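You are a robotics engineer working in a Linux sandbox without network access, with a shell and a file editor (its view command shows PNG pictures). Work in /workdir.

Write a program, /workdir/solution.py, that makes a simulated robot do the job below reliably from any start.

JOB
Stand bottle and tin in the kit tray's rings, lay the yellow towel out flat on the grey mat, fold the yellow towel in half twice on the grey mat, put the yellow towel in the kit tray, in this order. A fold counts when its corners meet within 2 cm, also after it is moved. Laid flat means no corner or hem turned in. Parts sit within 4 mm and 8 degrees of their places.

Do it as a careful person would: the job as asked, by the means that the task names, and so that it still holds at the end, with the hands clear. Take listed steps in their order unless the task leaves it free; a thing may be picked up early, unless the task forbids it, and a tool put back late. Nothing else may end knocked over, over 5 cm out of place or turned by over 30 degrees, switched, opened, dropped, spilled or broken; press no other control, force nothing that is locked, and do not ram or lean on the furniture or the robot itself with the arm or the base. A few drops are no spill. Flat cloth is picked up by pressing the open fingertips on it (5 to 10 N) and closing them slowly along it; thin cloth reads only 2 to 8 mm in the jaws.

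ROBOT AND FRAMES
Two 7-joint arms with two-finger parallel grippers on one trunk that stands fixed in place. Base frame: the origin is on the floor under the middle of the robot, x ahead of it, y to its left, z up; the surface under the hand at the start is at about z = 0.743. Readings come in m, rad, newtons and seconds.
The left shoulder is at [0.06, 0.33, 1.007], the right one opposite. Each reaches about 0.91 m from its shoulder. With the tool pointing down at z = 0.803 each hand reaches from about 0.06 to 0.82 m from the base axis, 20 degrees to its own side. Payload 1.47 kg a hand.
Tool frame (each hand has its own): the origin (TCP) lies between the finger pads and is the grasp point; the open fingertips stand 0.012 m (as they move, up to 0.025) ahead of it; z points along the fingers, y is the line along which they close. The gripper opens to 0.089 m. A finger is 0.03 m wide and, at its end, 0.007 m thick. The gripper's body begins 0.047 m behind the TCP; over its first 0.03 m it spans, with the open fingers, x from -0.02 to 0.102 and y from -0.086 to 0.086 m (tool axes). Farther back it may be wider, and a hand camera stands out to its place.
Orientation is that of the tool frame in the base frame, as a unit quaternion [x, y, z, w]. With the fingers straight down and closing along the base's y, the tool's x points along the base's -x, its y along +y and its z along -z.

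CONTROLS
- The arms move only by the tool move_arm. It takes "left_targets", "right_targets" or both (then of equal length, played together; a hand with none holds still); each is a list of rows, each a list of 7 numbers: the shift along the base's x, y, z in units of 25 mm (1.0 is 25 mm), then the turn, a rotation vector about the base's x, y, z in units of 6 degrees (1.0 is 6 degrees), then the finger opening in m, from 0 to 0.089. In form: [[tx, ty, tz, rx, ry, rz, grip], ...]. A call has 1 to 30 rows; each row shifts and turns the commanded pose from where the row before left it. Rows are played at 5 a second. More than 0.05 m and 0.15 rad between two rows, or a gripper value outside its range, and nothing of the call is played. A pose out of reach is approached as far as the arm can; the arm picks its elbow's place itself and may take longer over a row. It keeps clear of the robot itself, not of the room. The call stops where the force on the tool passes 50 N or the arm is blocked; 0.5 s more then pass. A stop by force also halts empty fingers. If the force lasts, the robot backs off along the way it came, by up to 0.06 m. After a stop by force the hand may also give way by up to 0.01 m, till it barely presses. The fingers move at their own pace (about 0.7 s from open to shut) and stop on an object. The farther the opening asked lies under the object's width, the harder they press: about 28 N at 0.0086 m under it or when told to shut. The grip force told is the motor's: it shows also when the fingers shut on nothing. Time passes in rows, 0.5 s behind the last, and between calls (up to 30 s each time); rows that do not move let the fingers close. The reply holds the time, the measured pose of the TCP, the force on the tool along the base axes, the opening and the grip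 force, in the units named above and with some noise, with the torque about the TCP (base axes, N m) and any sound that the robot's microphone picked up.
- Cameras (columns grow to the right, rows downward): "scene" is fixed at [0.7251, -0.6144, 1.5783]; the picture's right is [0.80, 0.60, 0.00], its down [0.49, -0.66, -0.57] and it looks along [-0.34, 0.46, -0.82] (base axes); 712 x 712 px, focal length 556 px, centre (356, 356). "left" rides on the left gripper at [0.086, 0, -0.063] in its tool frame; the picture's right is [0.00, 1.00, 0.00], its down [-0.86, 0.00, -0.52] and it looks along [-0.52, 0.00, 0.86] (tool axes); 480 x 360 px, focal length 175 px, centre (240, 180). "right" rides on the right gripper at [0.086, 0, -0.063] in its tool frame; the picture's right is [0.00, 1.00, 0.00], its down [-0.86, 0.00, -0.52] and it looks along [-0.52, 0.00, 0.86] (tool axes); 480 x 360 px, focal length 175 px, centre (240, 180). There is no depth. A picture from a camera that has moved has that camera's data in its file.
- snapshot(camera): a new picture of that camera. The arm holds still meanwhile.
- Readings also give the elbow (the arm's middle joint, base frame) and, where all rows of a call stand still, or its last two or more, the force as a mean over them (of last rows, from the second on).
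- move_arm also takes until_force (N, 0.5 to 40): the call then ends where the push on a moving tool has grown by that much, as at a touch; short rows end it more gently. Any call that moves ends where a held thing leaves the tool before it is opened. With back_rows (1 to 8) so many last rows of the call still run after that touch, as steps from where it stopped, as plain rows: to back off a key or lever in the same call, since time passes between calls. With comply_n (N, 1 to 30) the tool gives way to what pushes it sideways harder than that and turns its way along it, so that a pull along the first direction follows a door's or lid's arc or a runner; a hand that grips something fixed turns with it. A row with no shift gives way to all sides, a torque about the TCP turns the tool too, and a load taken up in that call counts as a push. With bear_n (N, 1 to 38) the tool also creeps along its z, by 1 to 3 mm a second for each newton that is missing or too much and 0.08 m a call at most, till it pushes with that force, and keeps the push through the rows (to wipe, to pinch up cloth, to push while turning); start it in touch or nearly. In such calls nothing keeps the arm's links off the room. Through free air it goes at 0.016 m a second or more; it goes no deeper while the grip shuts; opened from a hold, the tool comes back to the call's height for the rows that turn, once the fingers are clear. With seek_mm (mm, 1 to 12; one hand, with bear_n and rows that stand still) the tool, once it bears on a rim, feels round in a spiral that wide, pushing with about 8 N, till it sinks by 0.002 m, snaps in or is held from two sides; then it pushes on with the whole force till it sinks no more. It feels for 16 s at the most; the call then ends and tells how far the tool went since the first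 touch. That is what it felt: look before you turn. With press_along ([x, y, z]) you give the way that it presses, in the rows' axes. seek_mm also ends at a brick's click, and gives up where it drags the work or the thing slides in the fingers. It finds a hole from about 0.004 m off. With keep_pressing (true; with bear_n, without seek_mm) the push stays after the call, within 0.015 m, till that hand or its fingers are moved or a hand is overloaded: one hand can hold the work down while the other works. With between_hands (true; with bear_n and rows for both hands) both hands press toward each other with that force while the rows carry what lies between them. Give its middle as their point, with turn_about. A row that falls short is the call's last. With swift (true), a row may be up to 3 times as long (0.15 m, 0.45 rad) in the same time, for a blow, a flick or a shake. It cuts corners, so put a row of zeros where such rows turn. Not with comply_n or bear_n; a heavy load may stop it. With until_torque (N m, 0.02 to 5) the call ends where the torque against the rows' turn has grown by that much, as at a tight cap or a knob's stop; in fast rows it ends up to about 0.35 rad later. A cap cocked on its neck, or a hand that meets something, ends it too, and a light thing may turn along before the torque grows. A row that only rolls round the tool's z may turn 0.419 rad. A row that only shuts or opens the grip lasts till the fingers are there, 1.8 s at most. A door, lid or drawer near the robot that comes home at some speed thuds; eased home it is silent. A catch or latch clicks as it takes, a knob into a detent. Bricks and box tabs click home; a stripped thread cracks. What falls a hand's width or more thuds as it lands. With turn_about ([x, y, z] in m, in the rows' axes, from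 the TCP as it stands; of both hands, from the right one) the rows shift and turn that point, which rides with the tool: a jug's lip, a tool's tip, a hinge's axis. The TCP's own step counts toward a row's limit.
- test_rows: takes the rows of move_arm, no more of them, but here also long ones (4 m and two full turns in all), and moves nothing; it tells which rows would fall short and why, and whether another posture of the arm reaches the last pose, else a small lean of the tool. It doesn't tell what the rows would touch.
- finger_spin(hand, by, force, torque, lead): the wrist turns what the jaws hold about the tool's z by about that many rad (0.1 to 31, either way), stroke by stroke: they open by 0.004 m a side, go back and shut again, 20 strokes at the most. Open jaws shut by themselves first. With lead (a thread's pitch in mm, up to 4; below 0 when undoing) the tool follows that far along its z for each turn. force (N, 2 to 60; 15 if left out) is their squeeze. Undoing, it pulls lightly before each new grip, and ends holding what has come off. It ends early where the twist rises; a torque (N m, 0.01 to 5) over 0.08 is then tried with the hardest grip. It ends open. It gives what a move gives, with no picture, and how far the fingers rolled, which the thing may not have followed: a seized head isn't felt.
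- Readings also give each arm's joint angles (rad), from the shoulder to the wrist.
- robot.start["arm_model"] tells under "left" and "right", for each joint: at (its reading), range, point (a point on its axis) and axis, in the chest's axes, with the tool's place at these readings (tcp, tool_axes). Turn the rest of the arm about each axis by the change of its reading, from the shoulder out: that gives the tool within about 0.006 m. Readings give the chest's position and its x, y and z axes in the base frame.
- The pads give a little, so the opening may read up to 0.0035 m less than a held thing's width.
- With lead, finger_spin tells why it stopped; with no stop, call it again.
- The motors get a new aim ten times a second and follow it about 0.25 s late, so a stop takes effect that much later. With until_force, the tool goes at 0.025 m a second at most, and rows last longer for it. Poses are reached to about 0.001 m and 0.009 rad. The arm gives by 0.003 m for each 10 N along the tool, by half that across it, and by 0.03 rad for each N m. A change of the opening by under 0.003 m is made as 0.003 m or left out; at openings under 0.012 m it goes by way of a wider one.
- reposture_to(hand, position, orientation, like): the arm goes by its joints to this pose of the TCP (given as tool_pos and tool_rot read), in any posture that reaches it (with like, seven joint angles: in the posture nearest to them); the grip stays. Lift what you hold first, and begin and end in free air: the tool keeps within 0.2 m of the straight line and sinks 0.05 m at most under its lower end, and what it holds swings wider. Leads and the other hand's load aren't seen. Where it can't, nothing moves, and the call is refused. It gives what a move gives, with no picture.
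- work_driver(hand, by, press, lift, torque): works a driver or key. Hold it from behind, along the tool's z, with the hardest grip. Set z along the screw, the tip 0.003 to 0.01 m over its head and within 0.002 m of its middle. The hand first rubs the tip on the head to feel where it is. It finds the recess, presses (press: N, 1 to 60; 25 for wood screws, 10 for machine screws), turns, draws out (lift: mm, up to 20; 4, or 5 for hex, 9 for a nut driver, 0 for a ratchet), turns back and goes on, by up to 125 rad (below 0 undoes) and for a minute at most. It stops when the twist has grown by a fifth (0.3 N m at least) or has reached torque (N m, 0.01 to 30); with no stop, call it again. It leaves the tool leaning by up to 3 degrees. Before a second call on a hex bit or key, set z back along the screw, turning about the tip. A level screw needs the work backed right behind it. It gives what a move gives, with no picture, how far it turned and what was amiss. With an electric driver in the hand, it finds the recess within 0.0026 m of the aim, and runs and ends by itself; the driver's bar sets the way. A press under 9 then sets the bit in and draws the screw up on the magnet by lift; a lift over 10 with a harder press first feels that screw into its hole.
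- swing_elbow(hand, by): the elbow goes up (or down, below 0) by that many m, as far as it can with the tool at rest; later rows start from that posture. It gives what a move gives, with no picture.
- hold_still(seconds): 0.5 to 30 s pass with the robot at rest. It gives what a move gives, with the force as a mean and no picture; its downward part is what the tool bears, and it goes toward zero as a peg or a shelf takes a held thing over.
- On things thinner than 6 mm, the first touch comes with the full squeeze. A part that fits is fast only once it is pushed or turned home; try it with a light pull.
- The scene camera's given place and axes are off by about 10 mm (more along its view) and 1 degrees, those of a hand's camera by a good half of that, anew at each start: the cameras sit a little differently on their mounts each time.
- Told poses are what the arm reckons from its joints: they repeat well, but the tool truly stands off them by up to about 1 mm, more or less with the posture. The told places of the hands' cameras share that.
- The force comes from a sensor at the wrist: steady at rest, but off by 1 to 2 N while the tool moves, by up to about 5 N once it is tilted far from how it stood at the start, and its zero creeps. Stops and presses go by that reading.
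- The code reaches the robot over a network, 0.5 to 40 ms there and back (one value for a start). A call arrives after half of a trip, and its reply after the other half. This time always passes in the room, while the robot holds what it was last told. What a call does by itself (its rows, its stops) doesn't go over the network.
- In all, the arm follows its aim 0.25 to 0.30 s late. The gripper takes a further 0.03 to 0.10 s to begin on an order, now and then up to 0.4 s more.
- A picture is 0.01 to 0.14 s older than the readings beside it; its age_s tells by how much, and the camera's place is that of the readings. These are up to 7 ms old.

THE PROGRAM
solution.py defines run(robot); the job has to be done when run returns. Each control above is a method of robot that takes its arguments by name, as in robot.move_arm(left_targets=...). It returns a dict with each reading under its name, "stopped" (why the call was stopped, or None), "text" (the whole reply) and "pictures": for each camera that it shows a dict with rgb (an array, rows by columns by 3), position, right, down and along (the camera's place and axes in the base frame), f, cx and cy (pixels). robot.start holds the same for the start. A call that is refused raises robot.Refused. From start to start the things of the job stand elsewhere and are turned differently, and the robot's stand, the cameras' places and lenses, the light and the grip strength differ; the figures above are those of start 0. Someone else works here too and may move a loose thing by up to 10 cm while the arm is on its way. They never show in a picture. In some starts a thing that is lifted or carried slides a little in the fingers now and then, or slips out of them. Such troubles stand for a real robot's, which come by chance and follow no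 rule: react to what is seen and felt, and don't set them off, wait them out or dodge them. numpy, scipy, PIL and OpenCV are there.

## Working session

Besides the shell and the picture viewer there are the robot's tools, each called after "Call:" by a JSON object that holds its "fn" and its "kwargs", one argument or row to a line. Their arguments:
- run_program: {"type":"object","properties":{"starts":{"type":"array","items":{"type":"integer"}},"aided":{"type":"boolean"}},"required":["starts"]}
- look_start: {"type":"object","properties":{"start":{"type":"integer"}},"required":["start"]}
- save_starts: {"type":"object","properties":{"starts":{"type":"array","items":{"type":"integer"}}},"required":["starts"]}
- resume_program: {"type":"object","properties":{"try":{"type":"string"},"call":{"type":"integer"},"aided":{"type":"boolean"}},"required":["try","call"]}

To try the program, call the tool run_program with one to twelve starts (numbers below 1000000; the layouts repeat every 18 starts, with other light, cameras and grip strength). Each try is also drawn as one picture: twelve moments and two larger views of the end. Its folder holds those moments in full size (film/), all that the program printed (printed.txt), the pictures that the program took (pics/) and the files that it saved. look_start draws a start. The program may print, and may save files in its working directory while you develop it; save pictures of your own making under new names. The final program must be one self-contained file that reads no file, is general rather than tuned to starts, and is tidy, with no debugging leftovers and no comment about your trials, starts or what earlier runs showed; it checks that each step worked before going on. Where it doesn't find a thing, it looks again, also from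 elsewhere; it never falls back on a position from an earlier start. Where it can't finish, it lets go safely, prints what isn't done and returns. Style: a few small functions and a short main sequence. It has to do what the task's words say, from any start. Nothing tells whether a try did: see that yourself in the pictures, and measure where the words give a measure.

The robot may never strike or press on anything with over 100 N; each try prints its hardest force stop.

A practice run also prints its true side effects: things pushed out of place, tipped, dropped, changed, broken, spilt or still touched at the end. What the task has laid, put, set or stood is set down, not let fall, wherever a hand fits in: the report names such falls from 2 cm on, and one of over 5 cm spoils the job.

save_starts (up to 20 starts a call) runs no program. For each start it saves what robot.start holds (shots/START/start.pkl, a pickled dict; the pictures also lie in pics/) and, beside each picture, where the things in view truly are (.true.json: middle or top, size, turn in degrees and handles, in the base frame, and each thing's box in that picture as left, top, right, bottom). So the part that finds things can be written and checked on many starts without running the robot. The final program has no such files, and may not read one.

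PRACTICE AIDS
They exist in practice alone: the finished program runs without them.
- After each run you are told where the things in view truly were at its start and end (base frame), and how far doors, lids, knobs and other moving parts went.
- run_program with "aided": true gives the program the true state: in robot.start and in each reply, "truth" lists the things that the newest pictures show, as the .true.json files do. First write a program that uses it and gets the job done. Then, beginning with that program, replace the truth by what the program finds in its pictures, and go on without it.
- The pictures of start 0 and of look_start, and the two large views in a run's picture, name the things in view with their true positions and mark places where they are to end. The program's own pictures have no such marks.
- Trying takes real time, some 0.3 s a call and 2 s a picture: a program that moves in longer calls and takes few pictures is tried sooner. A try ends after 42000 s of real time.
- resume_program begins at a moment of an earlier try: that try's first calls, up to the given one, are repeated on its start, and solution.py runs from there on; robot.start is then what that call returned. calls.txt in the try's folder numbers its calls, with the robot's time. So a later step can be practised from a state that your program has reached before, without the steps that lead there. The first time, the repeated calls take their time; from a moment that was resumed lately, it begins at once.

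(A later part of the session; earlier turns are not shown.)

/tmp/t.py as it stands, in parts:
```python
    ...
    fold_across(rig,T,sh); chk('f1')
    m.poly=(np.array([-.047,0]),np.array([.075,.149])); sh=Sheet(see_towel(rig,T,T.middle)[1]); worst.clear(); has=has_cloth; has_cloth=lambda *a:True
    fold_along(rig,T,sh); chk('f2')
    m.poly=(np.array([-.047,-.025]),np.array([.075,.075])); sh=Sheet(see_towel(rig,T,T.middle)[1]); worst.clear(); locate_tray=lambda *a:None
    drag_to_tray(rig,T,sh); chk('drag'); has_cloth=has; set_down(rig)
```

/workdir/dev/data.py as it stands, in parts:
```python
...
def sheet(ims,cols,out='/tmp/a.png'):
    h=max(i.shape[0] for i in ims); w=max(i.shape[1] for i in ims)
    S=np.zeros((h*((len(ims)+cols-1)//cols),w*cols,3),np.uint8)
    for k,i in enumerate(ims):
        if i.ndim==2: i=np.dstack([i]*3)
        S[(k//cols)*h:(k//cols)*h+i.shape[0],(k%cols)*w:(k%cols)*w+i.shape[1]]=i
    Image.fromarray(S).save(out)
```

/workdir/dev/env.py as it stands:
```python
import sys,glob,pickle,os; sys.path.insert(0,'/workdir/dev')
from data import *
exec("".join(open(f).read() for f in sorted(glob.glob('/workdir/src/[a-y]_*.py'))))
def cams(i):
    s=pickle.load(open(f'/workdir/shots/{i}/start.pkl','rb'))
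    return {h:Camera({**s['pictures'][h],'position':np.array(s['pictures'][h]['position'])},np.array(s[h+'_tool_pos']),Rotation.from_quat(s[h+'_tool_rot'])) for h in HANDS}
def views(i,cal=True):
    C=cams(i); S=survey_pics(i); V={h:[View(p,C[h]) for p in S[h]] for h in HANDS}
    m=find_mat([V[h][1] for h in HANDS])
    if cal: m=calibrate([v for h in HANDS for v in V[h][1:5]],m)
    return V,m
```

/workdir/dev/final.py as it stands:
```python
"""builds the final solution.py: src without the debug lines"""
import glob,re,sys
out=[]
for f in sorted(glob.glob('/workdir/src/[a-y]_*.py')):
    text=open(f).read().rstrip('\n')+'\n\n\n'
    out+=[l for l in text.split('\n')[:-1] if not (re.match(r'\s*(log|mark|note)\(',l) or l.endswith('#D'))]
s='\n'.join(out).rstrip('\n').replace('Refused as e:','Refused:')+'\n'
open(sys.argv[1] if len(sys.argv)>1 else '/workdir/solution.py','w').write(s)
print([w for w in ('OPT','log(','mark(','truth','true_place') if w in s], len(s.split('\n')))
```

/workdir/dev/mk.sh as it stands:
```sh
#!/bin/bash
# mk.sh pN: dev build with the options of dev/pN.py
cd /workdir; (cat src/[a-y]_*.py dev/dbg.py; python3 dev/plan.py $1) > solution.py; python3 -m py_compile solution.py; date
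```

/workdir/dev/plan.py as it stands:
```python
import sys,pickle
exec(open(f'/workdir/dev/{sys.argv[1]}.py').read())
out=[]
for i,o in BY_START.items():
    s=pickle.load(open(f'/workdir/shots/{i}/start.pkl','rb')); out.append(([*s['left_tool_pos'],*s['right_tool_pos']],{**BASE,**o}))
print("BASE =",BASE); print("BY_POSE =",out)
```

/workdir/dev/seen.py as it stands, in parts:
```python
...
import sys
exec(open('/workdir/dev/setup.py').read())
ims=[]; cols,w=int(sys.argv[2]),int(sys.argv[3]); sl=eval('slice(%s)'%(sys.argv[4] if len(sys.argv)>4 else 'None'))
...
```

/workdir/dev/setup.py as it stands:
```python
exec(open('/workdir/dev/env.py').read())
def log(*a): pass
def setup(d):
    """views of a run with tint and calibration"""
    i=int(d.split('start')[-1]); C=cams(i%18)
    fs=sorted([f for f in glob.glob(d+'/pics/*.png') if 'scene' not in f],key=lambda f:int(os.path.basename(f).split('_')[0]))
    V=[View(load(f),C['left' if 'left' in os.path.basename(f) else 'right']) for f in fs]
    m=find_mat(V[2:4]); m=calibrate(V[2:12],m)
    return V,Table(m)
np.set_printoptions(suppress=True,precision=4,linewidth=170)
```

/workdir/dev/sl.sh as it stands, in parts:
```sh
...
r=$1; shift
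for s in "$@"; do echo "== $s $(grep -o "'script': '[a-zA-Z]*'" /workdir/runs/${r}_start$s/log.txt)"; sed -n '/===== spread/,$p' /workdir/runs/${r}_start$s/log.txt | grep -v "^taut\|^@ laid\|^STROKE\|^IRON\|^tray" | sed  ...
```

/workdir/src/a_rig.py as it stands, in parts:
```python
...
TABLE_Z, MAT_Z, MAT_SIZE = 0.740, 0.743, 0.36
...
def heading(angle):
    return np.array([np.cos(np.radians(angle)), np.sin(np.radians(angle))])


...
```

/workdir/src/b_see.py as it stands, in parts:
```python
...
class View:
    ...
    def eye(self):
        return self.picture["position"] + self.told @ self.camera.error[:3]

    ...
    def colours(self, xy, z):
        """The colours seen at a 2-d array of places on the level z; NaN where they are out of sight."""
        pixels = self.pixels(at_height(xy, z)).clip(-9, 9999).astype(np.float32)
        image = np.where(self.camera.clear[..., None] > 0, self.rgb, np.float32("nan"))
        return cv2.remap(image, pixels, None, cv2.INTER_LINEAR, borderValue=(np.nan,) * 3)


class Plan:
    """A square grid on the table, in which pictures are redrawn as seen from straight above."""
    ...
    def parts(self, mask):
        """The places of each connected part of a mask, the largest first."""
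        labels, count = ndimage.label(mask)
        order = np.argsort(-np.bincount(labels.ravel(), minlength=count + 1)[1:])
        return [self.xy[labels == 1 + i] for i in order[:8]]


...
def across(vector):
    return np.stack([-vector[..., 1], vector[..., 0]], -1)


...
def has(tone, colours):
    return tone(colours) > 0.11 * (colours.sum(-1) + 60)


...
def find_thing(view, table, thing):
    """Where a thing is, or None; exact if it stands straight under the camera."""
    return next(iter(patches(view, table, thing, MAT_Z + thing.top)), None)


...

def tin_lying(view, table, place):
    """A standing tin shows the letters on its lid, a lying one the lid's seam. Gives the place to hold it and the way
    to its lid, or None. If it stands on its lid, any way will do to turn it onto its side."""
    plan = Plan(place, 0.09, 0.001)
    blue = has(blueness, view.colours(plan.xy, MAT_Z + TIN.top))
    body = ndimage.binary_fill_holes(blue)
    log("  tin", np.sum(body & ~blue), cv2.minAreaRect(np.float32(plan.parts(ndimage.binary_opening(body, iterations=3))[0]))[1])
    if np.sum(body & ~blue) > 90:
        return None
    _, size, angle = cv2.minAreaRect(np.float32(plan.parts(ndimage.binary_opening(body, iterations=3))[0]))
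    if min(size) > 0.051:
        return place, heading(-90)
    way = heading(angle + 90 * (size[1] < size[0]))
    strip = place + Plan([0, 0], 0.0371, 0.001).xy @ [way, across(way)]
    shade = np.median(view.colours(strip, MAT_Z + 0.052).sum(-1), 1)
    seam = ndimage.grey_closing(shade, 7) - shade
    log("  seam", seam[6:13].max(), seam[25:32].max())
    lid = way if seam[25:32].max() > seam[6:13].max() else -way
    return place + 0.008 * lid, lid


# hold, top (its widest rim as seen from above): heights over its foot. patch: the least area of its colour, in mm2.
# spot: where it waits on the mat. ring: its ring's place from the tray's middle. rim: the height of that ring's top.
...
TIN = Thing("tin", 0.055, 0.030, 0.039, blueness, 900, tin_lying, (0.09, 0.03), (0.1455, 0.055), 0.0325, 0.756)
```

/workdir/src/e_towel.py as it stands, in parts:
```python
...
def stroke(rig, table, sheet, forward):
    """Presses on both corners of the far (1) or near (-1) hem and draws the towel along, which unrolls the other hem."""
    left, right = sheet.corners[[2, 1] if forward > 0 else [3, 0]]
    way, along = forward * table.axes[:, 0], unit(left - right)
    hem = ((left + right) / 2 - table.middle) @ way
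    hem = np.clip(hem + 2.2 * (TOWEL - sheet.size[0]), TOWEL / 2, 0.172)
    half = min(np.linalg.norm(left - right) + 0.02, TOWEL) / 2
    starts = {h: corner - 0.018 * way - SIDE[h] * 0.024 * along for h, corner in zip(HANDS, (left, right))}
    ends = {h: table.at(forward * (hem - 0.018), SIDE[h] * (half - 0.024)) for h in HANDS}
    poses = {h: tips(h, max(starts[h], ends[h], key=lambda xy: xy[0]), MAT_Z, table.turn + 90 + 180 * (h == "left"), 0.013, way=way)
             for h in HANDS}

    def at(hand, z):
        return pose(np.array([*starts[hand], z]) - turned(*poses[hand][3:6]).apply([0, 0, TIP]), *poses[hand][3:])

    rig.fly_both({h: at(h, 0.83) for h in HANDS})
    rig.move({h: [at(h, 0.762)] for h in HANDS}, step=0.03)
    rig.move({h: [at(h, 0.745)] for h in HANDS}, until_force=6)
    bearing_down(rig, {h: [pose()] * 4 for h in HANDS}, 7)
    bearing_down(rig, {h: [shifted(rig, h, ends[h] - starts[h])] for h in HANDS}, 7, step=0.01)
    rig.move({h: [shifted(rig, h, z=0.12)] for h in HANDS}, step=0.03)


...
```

```bash
cd /workdir && sed -i 's/has=has_cloth/hc=has_cloth/; s/has_cloth=has;/has_cloth=hc;/' /tmp/t.py && cp /tmp/t.py dev/t_mock.py && python3 /tmp/t.py 2>&1 | grep "##\|Error\|line\|short" | tr '\n' ' ' | sed 's/   ##//g'
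```

```text
 0 standrightbottle 0.423  0 standleftbottle 0.488  0 standrighttin 0.454  0 shake1 0.546  0 stroke 0.454  0 shake-1 0.527  0 stroke 0.505  0 pull 0.528  0 f1 0.454 short .0115 short -.0001  0 f2 0.502  0 drag 0.485  3 standrightbottle 0.558  3 standleftbottle 0.636  3 standrighttin 0.526  3 shake-1 0.63  3 stroke 0.526  3 shake-1 0.63  3 stroke 0.641  3 pull 0.658  3 f1 0.597 short .0115 short -.0006  3 f2 0.629  3 drag 0.609  9 standrightbottle 0.581  9 standleftbottle 0.454  9 standrighttin 0.501  9 shake1 0.605  9 stroke 0.454  9 shake-1 0.583  9 stroke 0.57  9 pull 0.602  9 f1 0.47 short .0115 short -.0006  9 f2 0.629  9 drag 0.433  2 standrightbottle 0.588  2 standleftbottle 0.504  2 standrighttin 0.515  2 shake1 0.627  2 stroke 0.454  2 shake-1 0.606  2 stroke 0.601  2 pull 0.617  2 f1 0.494 short .0115 short -.0002  2 f2 0.629  2 drag 0.487  13 standrightbottle 0.578  13 standleftbottle 0.602  13 standrighttin 0.527  13 shake1 0.638  13 stroke 0.498  13 shake-1 0.63  13 stroke 0.642  13 pull 0.659  13 f1 0.574 short .0115 short -.0001  13 f2 0.628  13 drag 0.577 
```

```bash
cd /workdir && sed -i 's/key=lambda xy: xy\[0\]), MAT_Z, table.turn/key=lambda xy: xy[0]), 0.83, table.turn/' src/e_towel.py && dev/mk.sh p2
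```

```text
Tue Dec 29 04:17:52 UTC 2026
```

Call:
{"fn": "run_program", "kwargs": {
  "starts": [0,6,2,9,14,4,1,13,7,5],
  "aided": true
}}

```text
start 0: the program ran to its end; ended at 338 s after 273 calls; force stops 0; side effects: none; picture: runs/072_start0/film.png
truly, at the start (base frame, m): polish bottle middle [0.681, 0.111, 0.801], turned -45.0 degrees; wax tin middle [0.585, 0.234, 0.76], turned -76.0 degrees; yellow towel middle [0.304, 0.205, 0.758], its own corners [[0.215, 0.309, 0.759], [0.288, 0.253, 0.741], [0.276, 0.049, 0.744], [0.428, 0.167, 0.741]], 32% lying open; grey mat top [0.395, -0.095, 0.743], turned -90.0 degrees; kit tray top [0.348, -0.413, 0.744], turned -90.0 degrees; kit tray middle [0.381, -0.413, 0.757], turned -90.0 degrees
truly, at the end (base frame, m): polish bottle middle [0.488, -0.455, 0.805], turned -169.0 degrees; wax tin middle [0.486, -0.355, 0.764], turned -80.0 degrees; yellow towel middle [0.304, 0.205, 0.758], its own corners [[0.215, 0.309, 0.759], [0.288, 0.253, 0.741], [0.276, 0.049, 0.744], [0.428, 0.167, 0.741]], 32% lying open; grey mat top [0.395, -0.095, 0.743], turned -90.0 degrees; kit tray top [0.342, -0.413, 0.744], turned -90.0 degrees; kit tray middle [0.375, -0.413, 0.757], turned -90.0 degrees

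start 6: the program ran to its end; ended at 297 s after 230 calls; force stops 0; side effects: none; picture: runs/072_start6/film.png
truly, at the start (base frame, m): polish bottle middle [0.773, 0.082, 0.801], turned -170.0 degrees; wax tin middle [0.69, 0.185, 0.76], turned 98.0 degrees; yellow towel middle [0.523, 0.149, 0.757], its own corners [[0.465, 0.263, 0.752], [0.515, 0.179, 0.741], [0.451, 0.023, 0.778], [0.638, 0.136, 0.741]], 32% lying open; grey mat top [0.595, -0.145, 0.743], turned -90.0 degrees; kit tray top [0.548, -0.463, 0.744], turned -90.0 degrees; kit tray middle [0.581, -0.463, 0.757], turned -90.0 degrees
truly, at the end (base frame, m): polish bottle middle [0.692, -0.502, 0.805], turned 74.0 degrees; wax tin middle [0.69, -0.402, 0.764], turned 102.0 degrees; yellow towel middle [0.523, 0.149, 0.757], its own corners [[0.465, 0.263, 0.752], [0.515, 0.179, 0.741], [0.451, 0.023, 0.778], [0.638, 0.136, 0.741]], 32% lying open; grey mat top [0.595, -0.145, 0.743], turned -90.0 degrees; kit tray top [0.546, -0.462, 0.744], turned -88.0 degrees; kit tray middle [0.578, -0.461, 0.757], turned -88.0 degrees

start 2: the program ran to its end; ended at 366 s after 291 calls; force stops 0; side effects: none; picture: runs/072_start2/film.png
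truly, at the start (base frame, m): polish bottle middle [0.691, 0.237, 0.801], turned 76.0 degrees; wax tin middle [0.814, 0.286, 0.76], turned 43.0 degrees; yellow towel middle [0.453, 0.32, 0.755], its own corners [[0.361, 0.393, 0.741], [0.436, 0.34, 0.741], [0.409, 0.173, 0.764], [0.578, 0.328, 0.745]], 35% lying open; grey mat top [0.545, 0.005, 0.743], turned -90.0 degrees; kit tray top [0.498, -0.313, 0.744], turned -90.0 degrees; kit tray middle [0.531, -0.313, 0.757], turned -90.0 degrees
truly, at the end (base frame, m): polish bottle middle [0.645, -0.357, 0.805], turned -19.0 degrees; wax tin middle [0.644, -0.257, 0.764], turned 43.0 degrees; yellow towel middle [0.453, 0.32, 0.755], its own corners [[0.361, 0.393, 0.741], [0.436, 0.34, 0.741], [0.409, 0.173, 0.764], [0.578, 0.328, 0.745]], 35% lying open; grey mat top [0.545, 0.005, 0.743], turned -90.0 degrees; kit tray top [0.498, -0.313, 0.744], turned -90.0 degrees; kit tray middle [0.531, -0.313, 0.757], turned -90.0 degrees

start 9: the program ran to its end; ended at 269 s after 230 calls; force stops 0; side effects: none; picture: runs/072_start9/film.png
truly, at the start (base frame, m): polish bottle middle [0.6, 0.387, 0.801], turned -93.0 degrees; wax tin middle [0.655, 0.302, 0.76], turned -116.0 degrees; yellow towel middle [0.461, 0.377, 0.756], its own corners [[0.405, 0.49, 0.752], [0.448, 0.404, 0.741], [0.35, 0.267, 0.741], [0.557, 0.339, 0.742]], 34% lying open; grey mat top [0.495, 0.055, 0.743], turned -90.0 degrees; kit tray top [0.448, -0.263, 0.744], turned -90.0 degrees; kit tray middle [0.481, -0.263, 0.757], turned -90.0 degrees
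truly, at the end (base frame, m): polish bottle middle [0.594, -0.306, 0.805], turned -101.0 degrees; wax tin middle [0.594, -0.207, 0.764], turned -116.0 degrees; yellow towel middle [0.461, 0.377, 0.756], its own corners [[0.405, 0.49, 0.752], [0.448, 0.404, 0.741], [0.35, 0.267, 0.741], [0.557, 0.339, 0.742]], 34% lying open; grey mat top [0.495, 0.055, 0.743], turned -90.0 degrees; kit tray top [0.448, -0.263, 0.744], turned -90.0 degrees; kit tray middle [0.481, -0.263, 0.757], turned -90.0 degrees

start 14: the program ran to its end; ended at 294 s after 231 calls; force stops 0; side effects: none; picture: runs/072_start14/film.png
truly, at the start (base frame, m): polish bottle middle [0.532, 0.326, 0.801], turned -108.0 degrees; wax tin middle [0.679, 0.166, 0.76], turned -47.0 degrees; yellow towel middle [0.368, 0.257, 0.757], its own corners [[0.331, 0.376, 0.743], [0.381, 0.284, 0.741], [0.254, 0.172, 0.741], [0.443, 0.156, 0.741]], 29% lying open; grey mat top [0.445, -0.095, 0.743], turned -90.0 degrees; kit tray top [0.398, -0.413, 0.744], turned -90.0 degrees; kit tray middle [0.43, -0.413, 0.757], turned -90.0 degrees
truly, at the end (base frame, m): polish bottle middle [0.545, -0.458, 0.805], turned -110.0 degrees; wax tin middle [0.543, -0.359, 0.764], turned -49.0 degrees; yellow towel middle [0.368, 0.257, 0.757], its own corners [[0.331, 0.376, 0.743], [0.381, 0.284, 0.741], [0.254, 0.172, 0.741], [0.443, 0.156, 0.741]], 29% lying open; grey mat top [0.445, -0.095, 0.743], turned -90.0 degrees; kit tray top [0.398, -0.413, 0.744], turned -90.0 degrees; kit tray middle [0.43, -0.413, 0.757], turned -90.0 degrees

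start 4: the program ran to its end; ended at 297 s after 232 calls; force stops 0; side effects: none; picture: runs/072_start4/film.png
truly, at the start (base frame, m): polish bottle middle [0.745, 0.206, 0.801], turned 35.0 degrees; wax tin middle [0.652, 0.274, 0.76], turned -24.0 degrees; yellow towel middle [0.459, 0.233, 0.76], its own corners [[0.39, 0.331, 0.745], [0.451, 0.253, 0.741], [0.365, 0.117, 0.745], [0.566, 0.243, 0.741]], 32% lying open; grey mat top [0.545, -0.045, 0.743], turned -90.0 degrees; kit tray top [0.498, -0.363, 0.744], turned -90.0 degrees; kit tray middle [0.53, -0.363, 0.757], turned -90.0 degrees
truly, at the end (base frame, m): polish bottle middle [0.644, -0.407, 0.805], turned -28.0 degrees; wax tin middle [0.643, -0.307, 0.764], turned -23.0 degrees; yellow towel middle [0.459, 0.233, 0.76], its own corners [[0.39, 0.331, 0.745], [0.451, 0.253, 0.741], [0.365, 0.117, 0.745], [0.566, 0.243, 0.741]], 32% lying open; grey mat top [0.545, -0.045, 0.743], turned -90.0 degrees; kit tray top [0.498, -0.363, 0.744], turned -90.0 degrees; kit tray middle [0.531, -0.363, 0.757], turned -90.0 degrees

start 1: the program ran to its end; ended at 340 s after 283 calls; force stops 0; side effects: none; picture: runs/072_start1/film.png
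truly, at the start (base frame, m): polish bottle middle [0.513, 0.303, 0.801], turned 85.0 degrees; wax tin middle [0.767, 0.144, 0.76], turned -64.0 degrees; yellow towel middle [0.395, 0.305, 0.756], its own corners [[0.327, 0.399, 0.751], [0.398, 0.33, 0.741], [0.296, 0.213, 0.741], [0.468, 0.221, 0.741]], 26% lying open; grey mat top [0.445, -0.045, 0.743], turned -90.0 degrees; kit tray top [0.398, -0.363, 0.744], turned -90.0 degrees; kit tray middle [0.43, -0.363, 0.757], turned -90.0 degrees
truly, at the end (base frame, m): polish bottle middle [0.544, -0.407, 0.805], turned 85.0 degrees; wax tin middle [0.544, -0.309, 0.764], turned 106.0 degrees; yellow towel middle [0.395, 0.305, 0.756], its own corners [[0.327, 0.399, 0.751], [0.398, 0.33, 0.741], [0.296, 0.213, 0.741], [0.468, 0.221, 0.741]], 26% lying open; grey mat top [0.445, -0.045, 0.743], turned -90.0 degrees; kit tray top [0.398, -0.363, 0.744], turned -90.0 degrees; kit tray middle [0.431, -0.363, 0.757], turned -90.0 degrees

start 13: the program ran to its end; ended at 446 s after 358 calls; force stops 0; side effects: none; picture: runs/072_start13/film.png
truly, at the start (base frame, m): polish bottle middle [0.902, 0.147, 0.801], turned -110.0 degrees; wax tin middle [0.752, 0.169, 0.76], turned -151.0 degrees; yellow towel middle [0.511, 0.231, 0.756], its own corners [[0.504, 0.349, 0.789], [0.527, 0.265, 0.741], [0.372, 0.21, 0.732], [0.567, 0.102, 0.742]], 33% lying open; grey mat top [0.595, -0.095, 0.743], turned -90.0 degrees; kit tray top [0.548, -0.413, 0.744], turned -90.0 degrees; kit tray middle [0.581, -0.413, 0.757], turned -90.0 degrees
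truly, at the end (base frame, m): polish bottle middle [0.516, -0.123, 0.804], turned -110.0 degrees; wax tin middle [0.684, -0.057, 0.77], turned 1.0 degrees; yellow towel middle [0.511, 0.231, 0.756], its own corners [[0.504, 0.349, 0.789], [0.527, 0.265, 0.741], [0.372, 0.21, 0.732], [0.567, 0.102, 0.742]], 33% lying open; grey mat top [0.595, -0.095, 0.743], turned -90.0 degrees; kit tray top [0.548, -0.413, 0.744], turned -90.0 degrees; kit tray middle [0.581, -0.413, 0.757], turned -90.0 degrees
Stopped, as the tin is not in its ring: bottle and tin are not both in their rings; the towel is not spread, folded and packed

start 7: the program ran to its end; ended at 417 s after 350 calls; force stops 0; side effects: none; picture: runs/072_start7/film.png
truly, at the start (base frame, m): polish bottle middle [0.748, 0.154, 0.801], turned 49.0 degrees; wax tin middle [0.687, 0.246, 0.76], turned 42.0 degrees; yellow towel middle [0.399, 0.289, 0.759], its own corners [[0.367, 0.412, 0.746], [0.408, 0.316, 0.741], [0.297, 0.175, 0.746], [0.462, 0.195, 0.741]], 28% lying open; grey mat top [0.495, 0.005, 0.743], turned -90.0 degrees; kit tray top [0.448, -0.313, 0.744], turned -90.0 degrees; kit tray middle [0.481, -0.313, 0.757], turned -90.0 degrees
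truly, at the end (base frame, m): polish bottle middle [0.594, -0.362, 0.805], turned 50.0 degrees; wax tin middle [0.594, -0.262, 0.764], turned -12.0 degrees; yellow towel middle [0.399, 0.289, 0.759], its own corners [[0.367, 0.412, 0.746], [0.408, 0.316, 0.741], [0.297, 0.175, 0.746], [0.462, 0.195, 0.741]], 28% lying open; grey mat top [0.495, 0.005, 0.743], turned -90.0 degrees; kit tray top [0.448, -0.314, 0.744], turned -90.0 degrees; kit tray middle [0.481, -0.314, 0.757], turned -90.0 degrees

start 5: the program ran to its end; ended at 434 s after 355 calls; force stops 0; side effects: none; picture: runs/072_start5/film.png
truly, at the start (base frame, m): polish bottle middle [0.609, 0.13, 0.801], turned -66.0 degrees; wax tin middle [0.717, 0.163, 0.76], turned -120.0 degrees; yellow towel middle [0.346, 0.161, 0.757], its own corners [[0.287, 0.253, 0.748], [0.345, 0.186, 0.741], [0.261, 0.137, 0.741], [0.45, 0.163, 0.742]], 26% lying open; grey mat top [0.395, -0.095, 0.743], turned -90.0 degrees; kit tray top [0.348, -0.413, 0.744], turned -90.0 degrees; kit tray middle [0.381, -0.413, 0.757], turned -90.0 degrees
truly, at the end (base frame, m): polish bottle middle [0.494, -0.458, 0.805], turned 114.0 degrees; wax tin middle [0.494, -0.359, 0.764], turned 72.0 degrees; yellow towel middle [0.346, 0.161, 0.757], its own corners [[0.287, 0.253, 0.748], [0.345, 0.186, 0.741], [0.261, 0.137, 0.741], [0.45, 0.163, 0.742]], 26% lying open; grey mat top [0.395, -0.095, 0.743], turned -90.0 degrees; kit tray top [0.348, -0.413, 0.744], turned -90.0 degrees; kit tray middle [0.38, -0.413, 0.757], turned -90.0 degrees
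```

```bash
cd /workdir; for s in 0 6 2 9 14 4 1 13 7 5; do echo "== $s"; sed -n '/^LAID/,$p' runs/072_start$s/log.txt | grep -v "^ring\|^tray\|OPT\|  tin \|gripped\|carried True" | sed -E 's/\[true //; s/located (bottle|tin) (l|r)[a-z]* (\[[^]]*\]) None.*/L\2/; s/located (bottle|tin) (l|r)[a-z]* \[[^]]*\]/LY\2/; s/.*held thing left.*/LEFT/; s/.*it sank.*/SANK/; s/  lowered \[\S+ \S+ (\S+)\]/low\1/; s/  slid/slid/' | cut -c1-120 | tr '\n' '|' | cut -c1-1500; echo; done
```

```text
== 0
LAID [.404 -.079] .738 90]|LYr [[.3961 -.085] [-.7769 -.6297]] [.404 -.079] .738 90]|  tipped 90 25 [.487 -.065] .767 0]|low-.0001|Lr|LEFT|  carried False [.487 -.063] .743 0]|Lr|low.0075|Lr|Ll|LEFT|  carried False [.551 .128] .74 0]|Lr|low.0037|Lr|slid 0 8911|low.0109|  sought [.486 -.355] .744 0] [[.342 -.413 .744] -90.0]|Lr|Lr|slid 32 5659|low.|Lr|

== 6
LAID [.604 -.121] .739 90]|   !! 98.9 right hand : row 1 (row 1: the arm is stretched; short by 0.01 m and 0.0 rad)|LYr [[.6082 -.1096] [.3585 .9335]] [.604 -.121] .739 90]|  tipped 90 25 [.685 -.112] .763 1]|low.0028|Lr|low.0015|Lr|Ll|Ll|low.003|Lr|slid 0 5661|low-.0007|Lr|Lr|slid 1 3497|low.0274|  sought [.694 -.501] .744 2] [[.546 -.462 .744] -88.0]|Lr|

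== 2
LAID [.613 .111] .743 0]|   !! 99.0 right hand : row 1 (row 1: the arm is stretched; short by 0.021 m and 0.0 rad)|Ll|low.0003|Lr|Ll|low.0034|Lr|slid 8 6132|low-.0005|Lr|Lr|LEFT|  carried False [.468 -.072] .739 37]|LYr [[.4683 -.1226] [.0226 -.9997]] [.469 -.112] .739 90]|LEFT|  tipped 90 25 [.641 .075] .739 90]|LYl [[.6415 .0859] [.1615 .9869]] [.641 .075] .739 90]|LEFT|  tipped 0 0 [.48 -.016] .739 90]|LYr [[.4809 -.0262] [.1914 -.9815]] [.48 -.016] .739 90]|LEFT|  tipped 90 25 [.497 -.021] .739 90]|LYr [[.5028 -.0287] [.5791 -.8153]] [.497 -.021] .739 90]|  tipped 90 25 [.635 .035] .766 0]|low.0005|Lr|slid 10 3775|low.0285|SANK|  sought [.645 -.357] .744 0] [[.498 -.313 .744] -90.0]|Lr|

== 9
LAID [.484 .078] .743 0]|Lr|low-.0003|Lr|Ll|low.0032|Lr|slid 3 6747|low.0003|Lr|Lr|slid 735 3901|low.0047|Lr|slid 9 3916|low-.0003|Lr|

== 14
LAID [.602 .207] .736 90]|LYl [[.61 .2147] [.6761 .7368]] [.602 .207] .736 90]|  tipped 0 0 [.367 -.114] .756 90]|low.0067|LYr [[.365 -.1266] [.0012 -1.]] [.366 -.114] .739 90]|  tipped 90 25 [.536 -.064] .763 1]|low.0042|Lr|low-.0004|Lr|Ll|low.0034|Lr|slid 3 6446|low.0002|Lr|Lr|slid 2 3689|low.|Lr|

== 4
LAID [.521 -.163] .737 90]|LYr [[.5204 -.1514] [.0145 .9999]] [.521 -.163] .737 90]|  tipped 90 25 [.635 -.013] .765 1]|low.0015|Lr|low.|Lr|Ll|LEFT|  carried False [.648 .183] .74 0]|Ll|low.004|Lr|slid 0 7602|low.0139|SANK|  sought [.643 -.307] .744 0] [[.498 -.363 .744] -90.0]|Lr|Lr|slid 4 4565|low-.0001|Lr|

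== 1
LAID [.539 -.05] .733 89]|  seam 18.6 3.2|LYr [[.536 -.0573] [-.326 -.9454]] [.539 -.05] .733 89]|  tipped 90 25 [.536 -.013] .764 2]|low.0019|Lr|slid 1 6188|low.0007|Lr|Lr|Lr|low-.001|Lr|slid 1 6242|low.0001|Lr|Lr|slid 10 3884|low.0002|Lr|

== 13
LAID [.564 -.397] .732 89]|Lr|low-.0011|Lr|Lr|Lr|Lr|Lr|Lr|Lr|Lr|Lr|  seam 10.8 11.9|LYr [[.6837 -.0554] [. 1.]] [.685 -.064] .731 89]|  tipped 0 0 [.684 -.056] .751 89]|low.0034|Lr|Lr|Lr|TROUBLE the tin is not in its ring|

== 7
LAID [.555 -.107] .735 89]|  seam 23.9 9.1|LYr [[.5477 -.1101] [-.9772 -.2124]] [.555 -.107] .735 89]|LEFT|  tipped 90 25 [.59 -.097] .743 0]|Lr|slid 10 7122|low.0118|SANK|  sought [.594 -.261] .744 0] [[.448 -.313 .744] -90.0]|Lr|Lr|Lr|low-.0006|Lr|LEFT|  carried False [.541 -.158] .743 0]|Lr|low-.0007|Lr|slid 12 6939|low.0001|Lr|Lr|slid 44 4055|low.0004|Lr|

== 5
LAID [.499 -.211] .738 89]|  seam 5.4 47.4|LYr [[.4984 -.204] [. 1.]] [.499 -.211] .738 89]|  tipped 90 25 [.486 -.064] .767 1]|low.0004|Lr|Lr|slid 3 7509|low.0001|Lr|Lr|Lr|low-.0005|Lr|slid 15 7641|low-.0006|Lr|Lr|LEFT|  carried False [.332 -.246] .734 78]|LYr [[.3319 -.2554] [.0537 -.9986]] [.332 -.246] .734 78]|  tipped 90 25 [.484 -.076] .762 12]|low.0029|Lr|slid 50 4568|low.0014|Lr|
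```

```bash
cd /workdir && grep "  tin \|gripped\|located" runs/072_start13/log.txt | sed -n '10,34p' | cut -c1-110; cat > /tmp/m.py <<'EOF'
exec(open('/workdir/dev/setup.py').read())
ims=[]
for s in (13,1,7,5):
    V,T=setup(f'/workdir/runs/072_start{s}'); n=0
    for v in V[12:]:
        if abs(v.eye[2]-1.0)<.012:
            p=find_thing(v,T,TIN)
            if p is not None and np.linalg.norm(p-v.eye[:2])<.02:
                pl=Plan(p,.09,.0005); c=v.colours(pl.xy,.782); b=has(blueness,c); f=ndimage.binary_fill_holes(b)
                part=pl.parts(ndimage.binary_opening(f,iterations=6))[0]; _,size,_=cv2.minAreaRect(np.float32(part)); fill=len(part)/4e6/np.prod(size)
                if fill>.85 or n==0:
                    n+=1; im=np.nan_to_num(c).clip(0,255).astype(np.uint8); im2=im.copy(); im2[f&~b]=(255,0,0); im2[~f]//=3
                    cv2.putText(im,f'{s} {fill:.2f} {min(size):.3f}',(2,12),0,.4,(255,0,255)); ims.append(np.hstack([im,im2]))
sheet(ims[:4]+ims[-11:],5)
EOF
python3 /tmp/m.py
```

```text
  tin 248 [.054 .046]
located tin right [.5634 -.3962] None [true [.564 -.397] .732 89]
  gripped .0419 [true [.567 -.397] .732 89]
  gripped .0544 [true [.564 -.396] .732 89]
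  tin 242 [.046 .054]
located tin right [.6842 -.0632] None [true [.685 -.065] .732 89]
  gripped .0419 [true [.685 -.065] .731 89]
  tin 257 [.046 .054]
located tin right [.6844 -.0634] None [true [.685 -.065] .731 89]
  gripped .0416 [true [.685 -.065] .731 89]
  tin 242 [.046 .054]
located tin right [.6841 -.0633] None [true [.685 -.065] .731 89]
  gripped .0416 [true [.685 -.065] .731 89]
  tin 243 [.046 .054]
located tin right [.6844 -.0638] None [true [.685 -.065] .731 89]
  gripped .0416 [true [.685 -.065] .731 89]
  tin 239 [.046 .054]
located tin right [.684 -.0639] None [true [.685 -.065] .731 89]
  gripped .0419 [true [.685 -.065] .731 89]
  tin 257 [.045 .054]
located tin right [.6836 -.0639] None [true [.685 -.065] .731 89]
  gripped .0419 [true [.685 -.065] .731 89]
  tin 265 [.046 .054]
located tin right [.6839 -.0634] None [true [.685 -.065] .731 89]
  gripped .0416 [true [.685 -.064] .731 89]
```

View /tmp/a.png

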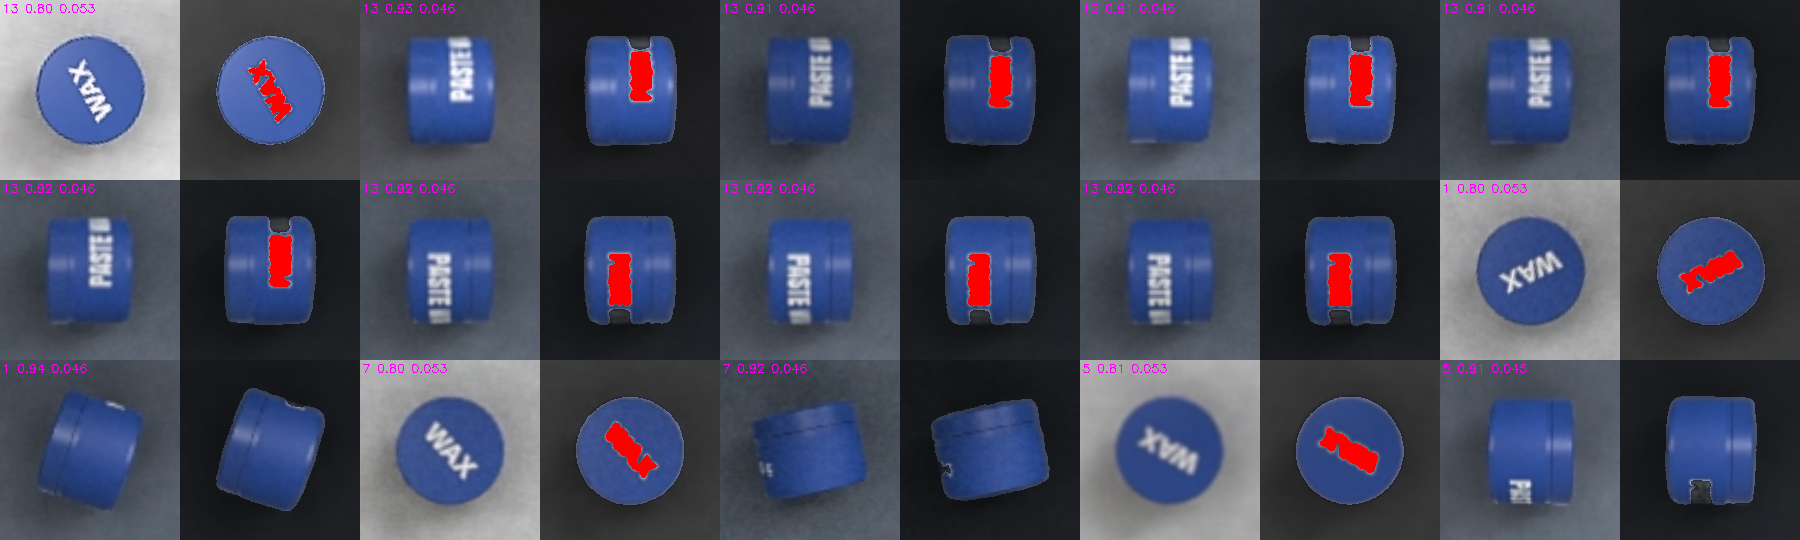

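```bash
cd /workdir && python3 - <<'EOF'
def cut(s,a,b,new):
    i=s.index(a); j=s.index(b,i) if b else len(s); return s[:i]+new+s[j:]
p='src/b_see.py'; s=open(p).read()
s=cut(s,'def tin_lying(','# hold, top','''def tin_lying(view, table, place):
    """From above, a lying tin is oblong and shows its lid's seam. Gives the place to hold it and the way to its lid,
    or None. A round one without letters stands on its lid, and any way will do to turn it onto its side."""
    plan = Plan(place, 0.09, 0.001)
    blue = has(blueness, view.colours(plan.xy, MAT_Z + TIN.top))
    body = ndimage.binary_fill_holes(blue)
    _, size, angle = cv2.minAreaRect(np.float32(plan.xy[ndimage.binary_opening(body, iterations=3)]))
    if min(size) > 0.0495:
        return None if np.sum(body & ~blue) > 90 else (place, heading(-90))
    way = heading(angle + 90 * (size[1] < size[0]))
    strip = place + Plan([0, 0], 0.0371, 0.001).xy @ [way, across(way)]
    shade = np.mean(np.sort(view.colours(strip, MAT_Z + 0.052).sum(-1), 1)[:, :12], 1)
    seam = ndimage.grey_closing(shade, 5) - shade
    log("  seam", seam[6:12].max(), seam[26:32].max())
    lid = way if seam[26:32].max() > seam[6:12].max() else -way
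    return place + 0.008 * lid, lid


''')
open(p,'w').write(s)
EOF
cat > /tmp/m.py <<'EOF'
exec(open('/workdir/dev/setup.py').read())
def log(*a):
    if a[0]=='  seam': print(np.round(a[1:],0),end=' ')
for d in ['072_start%d'%s for s in (13,1,7,5,0,2,6,14)]+['071_start9']:
    V,T=setup(f'/workdir/runs/{d}'); n=0
    for v in V[12:]:
        if abs(v.eye[2]-1.0)<.012:
            p=find_thing(v,T,TIN)
            if p is not None and np.linalg.norm(p-v.eye[:2])<.02:
                r=tin_lying(v,T,p); n+=1
                if r: print(r[1].round(1),end=' | ')
    print(d,n)
EOF
python3 /tmp/m.py
```

```text
[4. 1.] [-0. -1.] | [1. 4.] [0. 1.] | [4. 3.] [-0. -1.] | [3. 5.] [0. 1.] | [4. 3.] [-0. -1.] | [1. 7.] [0. 1.] | [5. 7.] [0. 1.] | [10.  3.] [-0. -1.] | [2. 3.] [0. 1.] | [5. 4.] [-0. -1.] | [7. 4.] [-0. -1.] | [16. 18.] [0. 1.] | [10. 32.] [0. 1.] | [13. 19.] [0. 1.] | 072_start13 16
[15.  4.] [-0.3 -0.9] | 072_start1 8
[18.  2.] [-1.  -0.2] | 072_start7 12
[ 3. 32.] [0. 1.] | 072_start5 9
072_start0 4
072_start2 3
072_start6 4
072_start14 3
[7. 1.] [ 0. -1.] | 071_start9 12
```

```bash
cd /workdir && python3 - <<'EOF'
def cut(s,a,b,new):
    i=s.index(a); j=s.index(b,i) if b else len(s); return s[:i]+new+s[j:]
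p='src/b_see.py'; s=open(p).read()
s=cut(s,'    strip = place + Plan','    return place + 0.008 * lid','''    side = view.colours(place + Plan([0, 0], 0.0371, 0.001).xy @ [way, across(way)], MAT_Z + 0.052)
    shade, letters = np.median(side.sum(-1), 1), np.sum(~has(blueness, side), 1)
    seam = ndimage.grey_closing(shade, 7) - shade
    log("  seam", seam[6:12].max(), seam[26:32].max(), letters[6:19].sum(), letters[19:32].sum())
    lid = way if seam[26:32].max() + letters[6:19].sum() > seam[6:12].max() + letters[19:32].sum() else -way
''')
s=s.replace('''"""From above, a lying tin is oblong and shows its lid's seam. Gives the place to hold it and the way to its lid,
    or None. A round one without letters stands on its lid, and any way will do to turn it onto its side."""''','''"""From above, a lying tin is oblong, with a seam near its lid and letters near its foot. Gives the place to hold
    it and the way to its lid, or None. A round one without letters is upside down; any way turns it onto its side."""''')
open(p,'w').write(s)
EOF
python3 /tmp/m.py; cat > dev/p3.py <<'EOF'
BASE=dict(out=0.007,limit=860)
BY_START={}
EOF
dev/mk.sh p3
```

```text
[  6.  19.   0. 214.] [-0. -1.] | [ 14.  11.   3. 212.] [-0. -1.] | [  9.  15.   0. 229.] [-0. -1.] | [ 14.  18.   0. 220.] [-0. -1.] | [ 11.  47.   0. 217.] [-0. -1.] | [ 11.   7.   0. 217.] [-0. -1.] | [ 14.  15.   0. 231.] [-0. -1.] | [ 11.  18.  12. 222.] [-0. -1.] | [ 17.   9.  13. 209.] [-0. -1.] | [ 11.  15.  12. 219.] [-0. -1.] | [ 11.  12.   8. 233.] [-0. -1.] | [ 14.  13. 234.   0.] [0. 1.] | [ 10.  24. 227.   0.] [0. 1.] | [ 15.  18. 232.   0.] [0. 1.] | 072_start13 16
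[19.  3.  0.  0.] [-0.3 -0.9] | 072_start1 8
[24.  9.  0.  0.] [-1.  -0.2] | 072_start7 12
[ 5. 47. 41.  1.] [0. 1.] | 072_start5 9
072_start0 4
072_start2 3
072_start6 4
072_start14 3
[22.  3.  0.  0.] [ 0. -1.] | 071_start9 12
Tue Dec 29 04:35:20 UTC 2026
```

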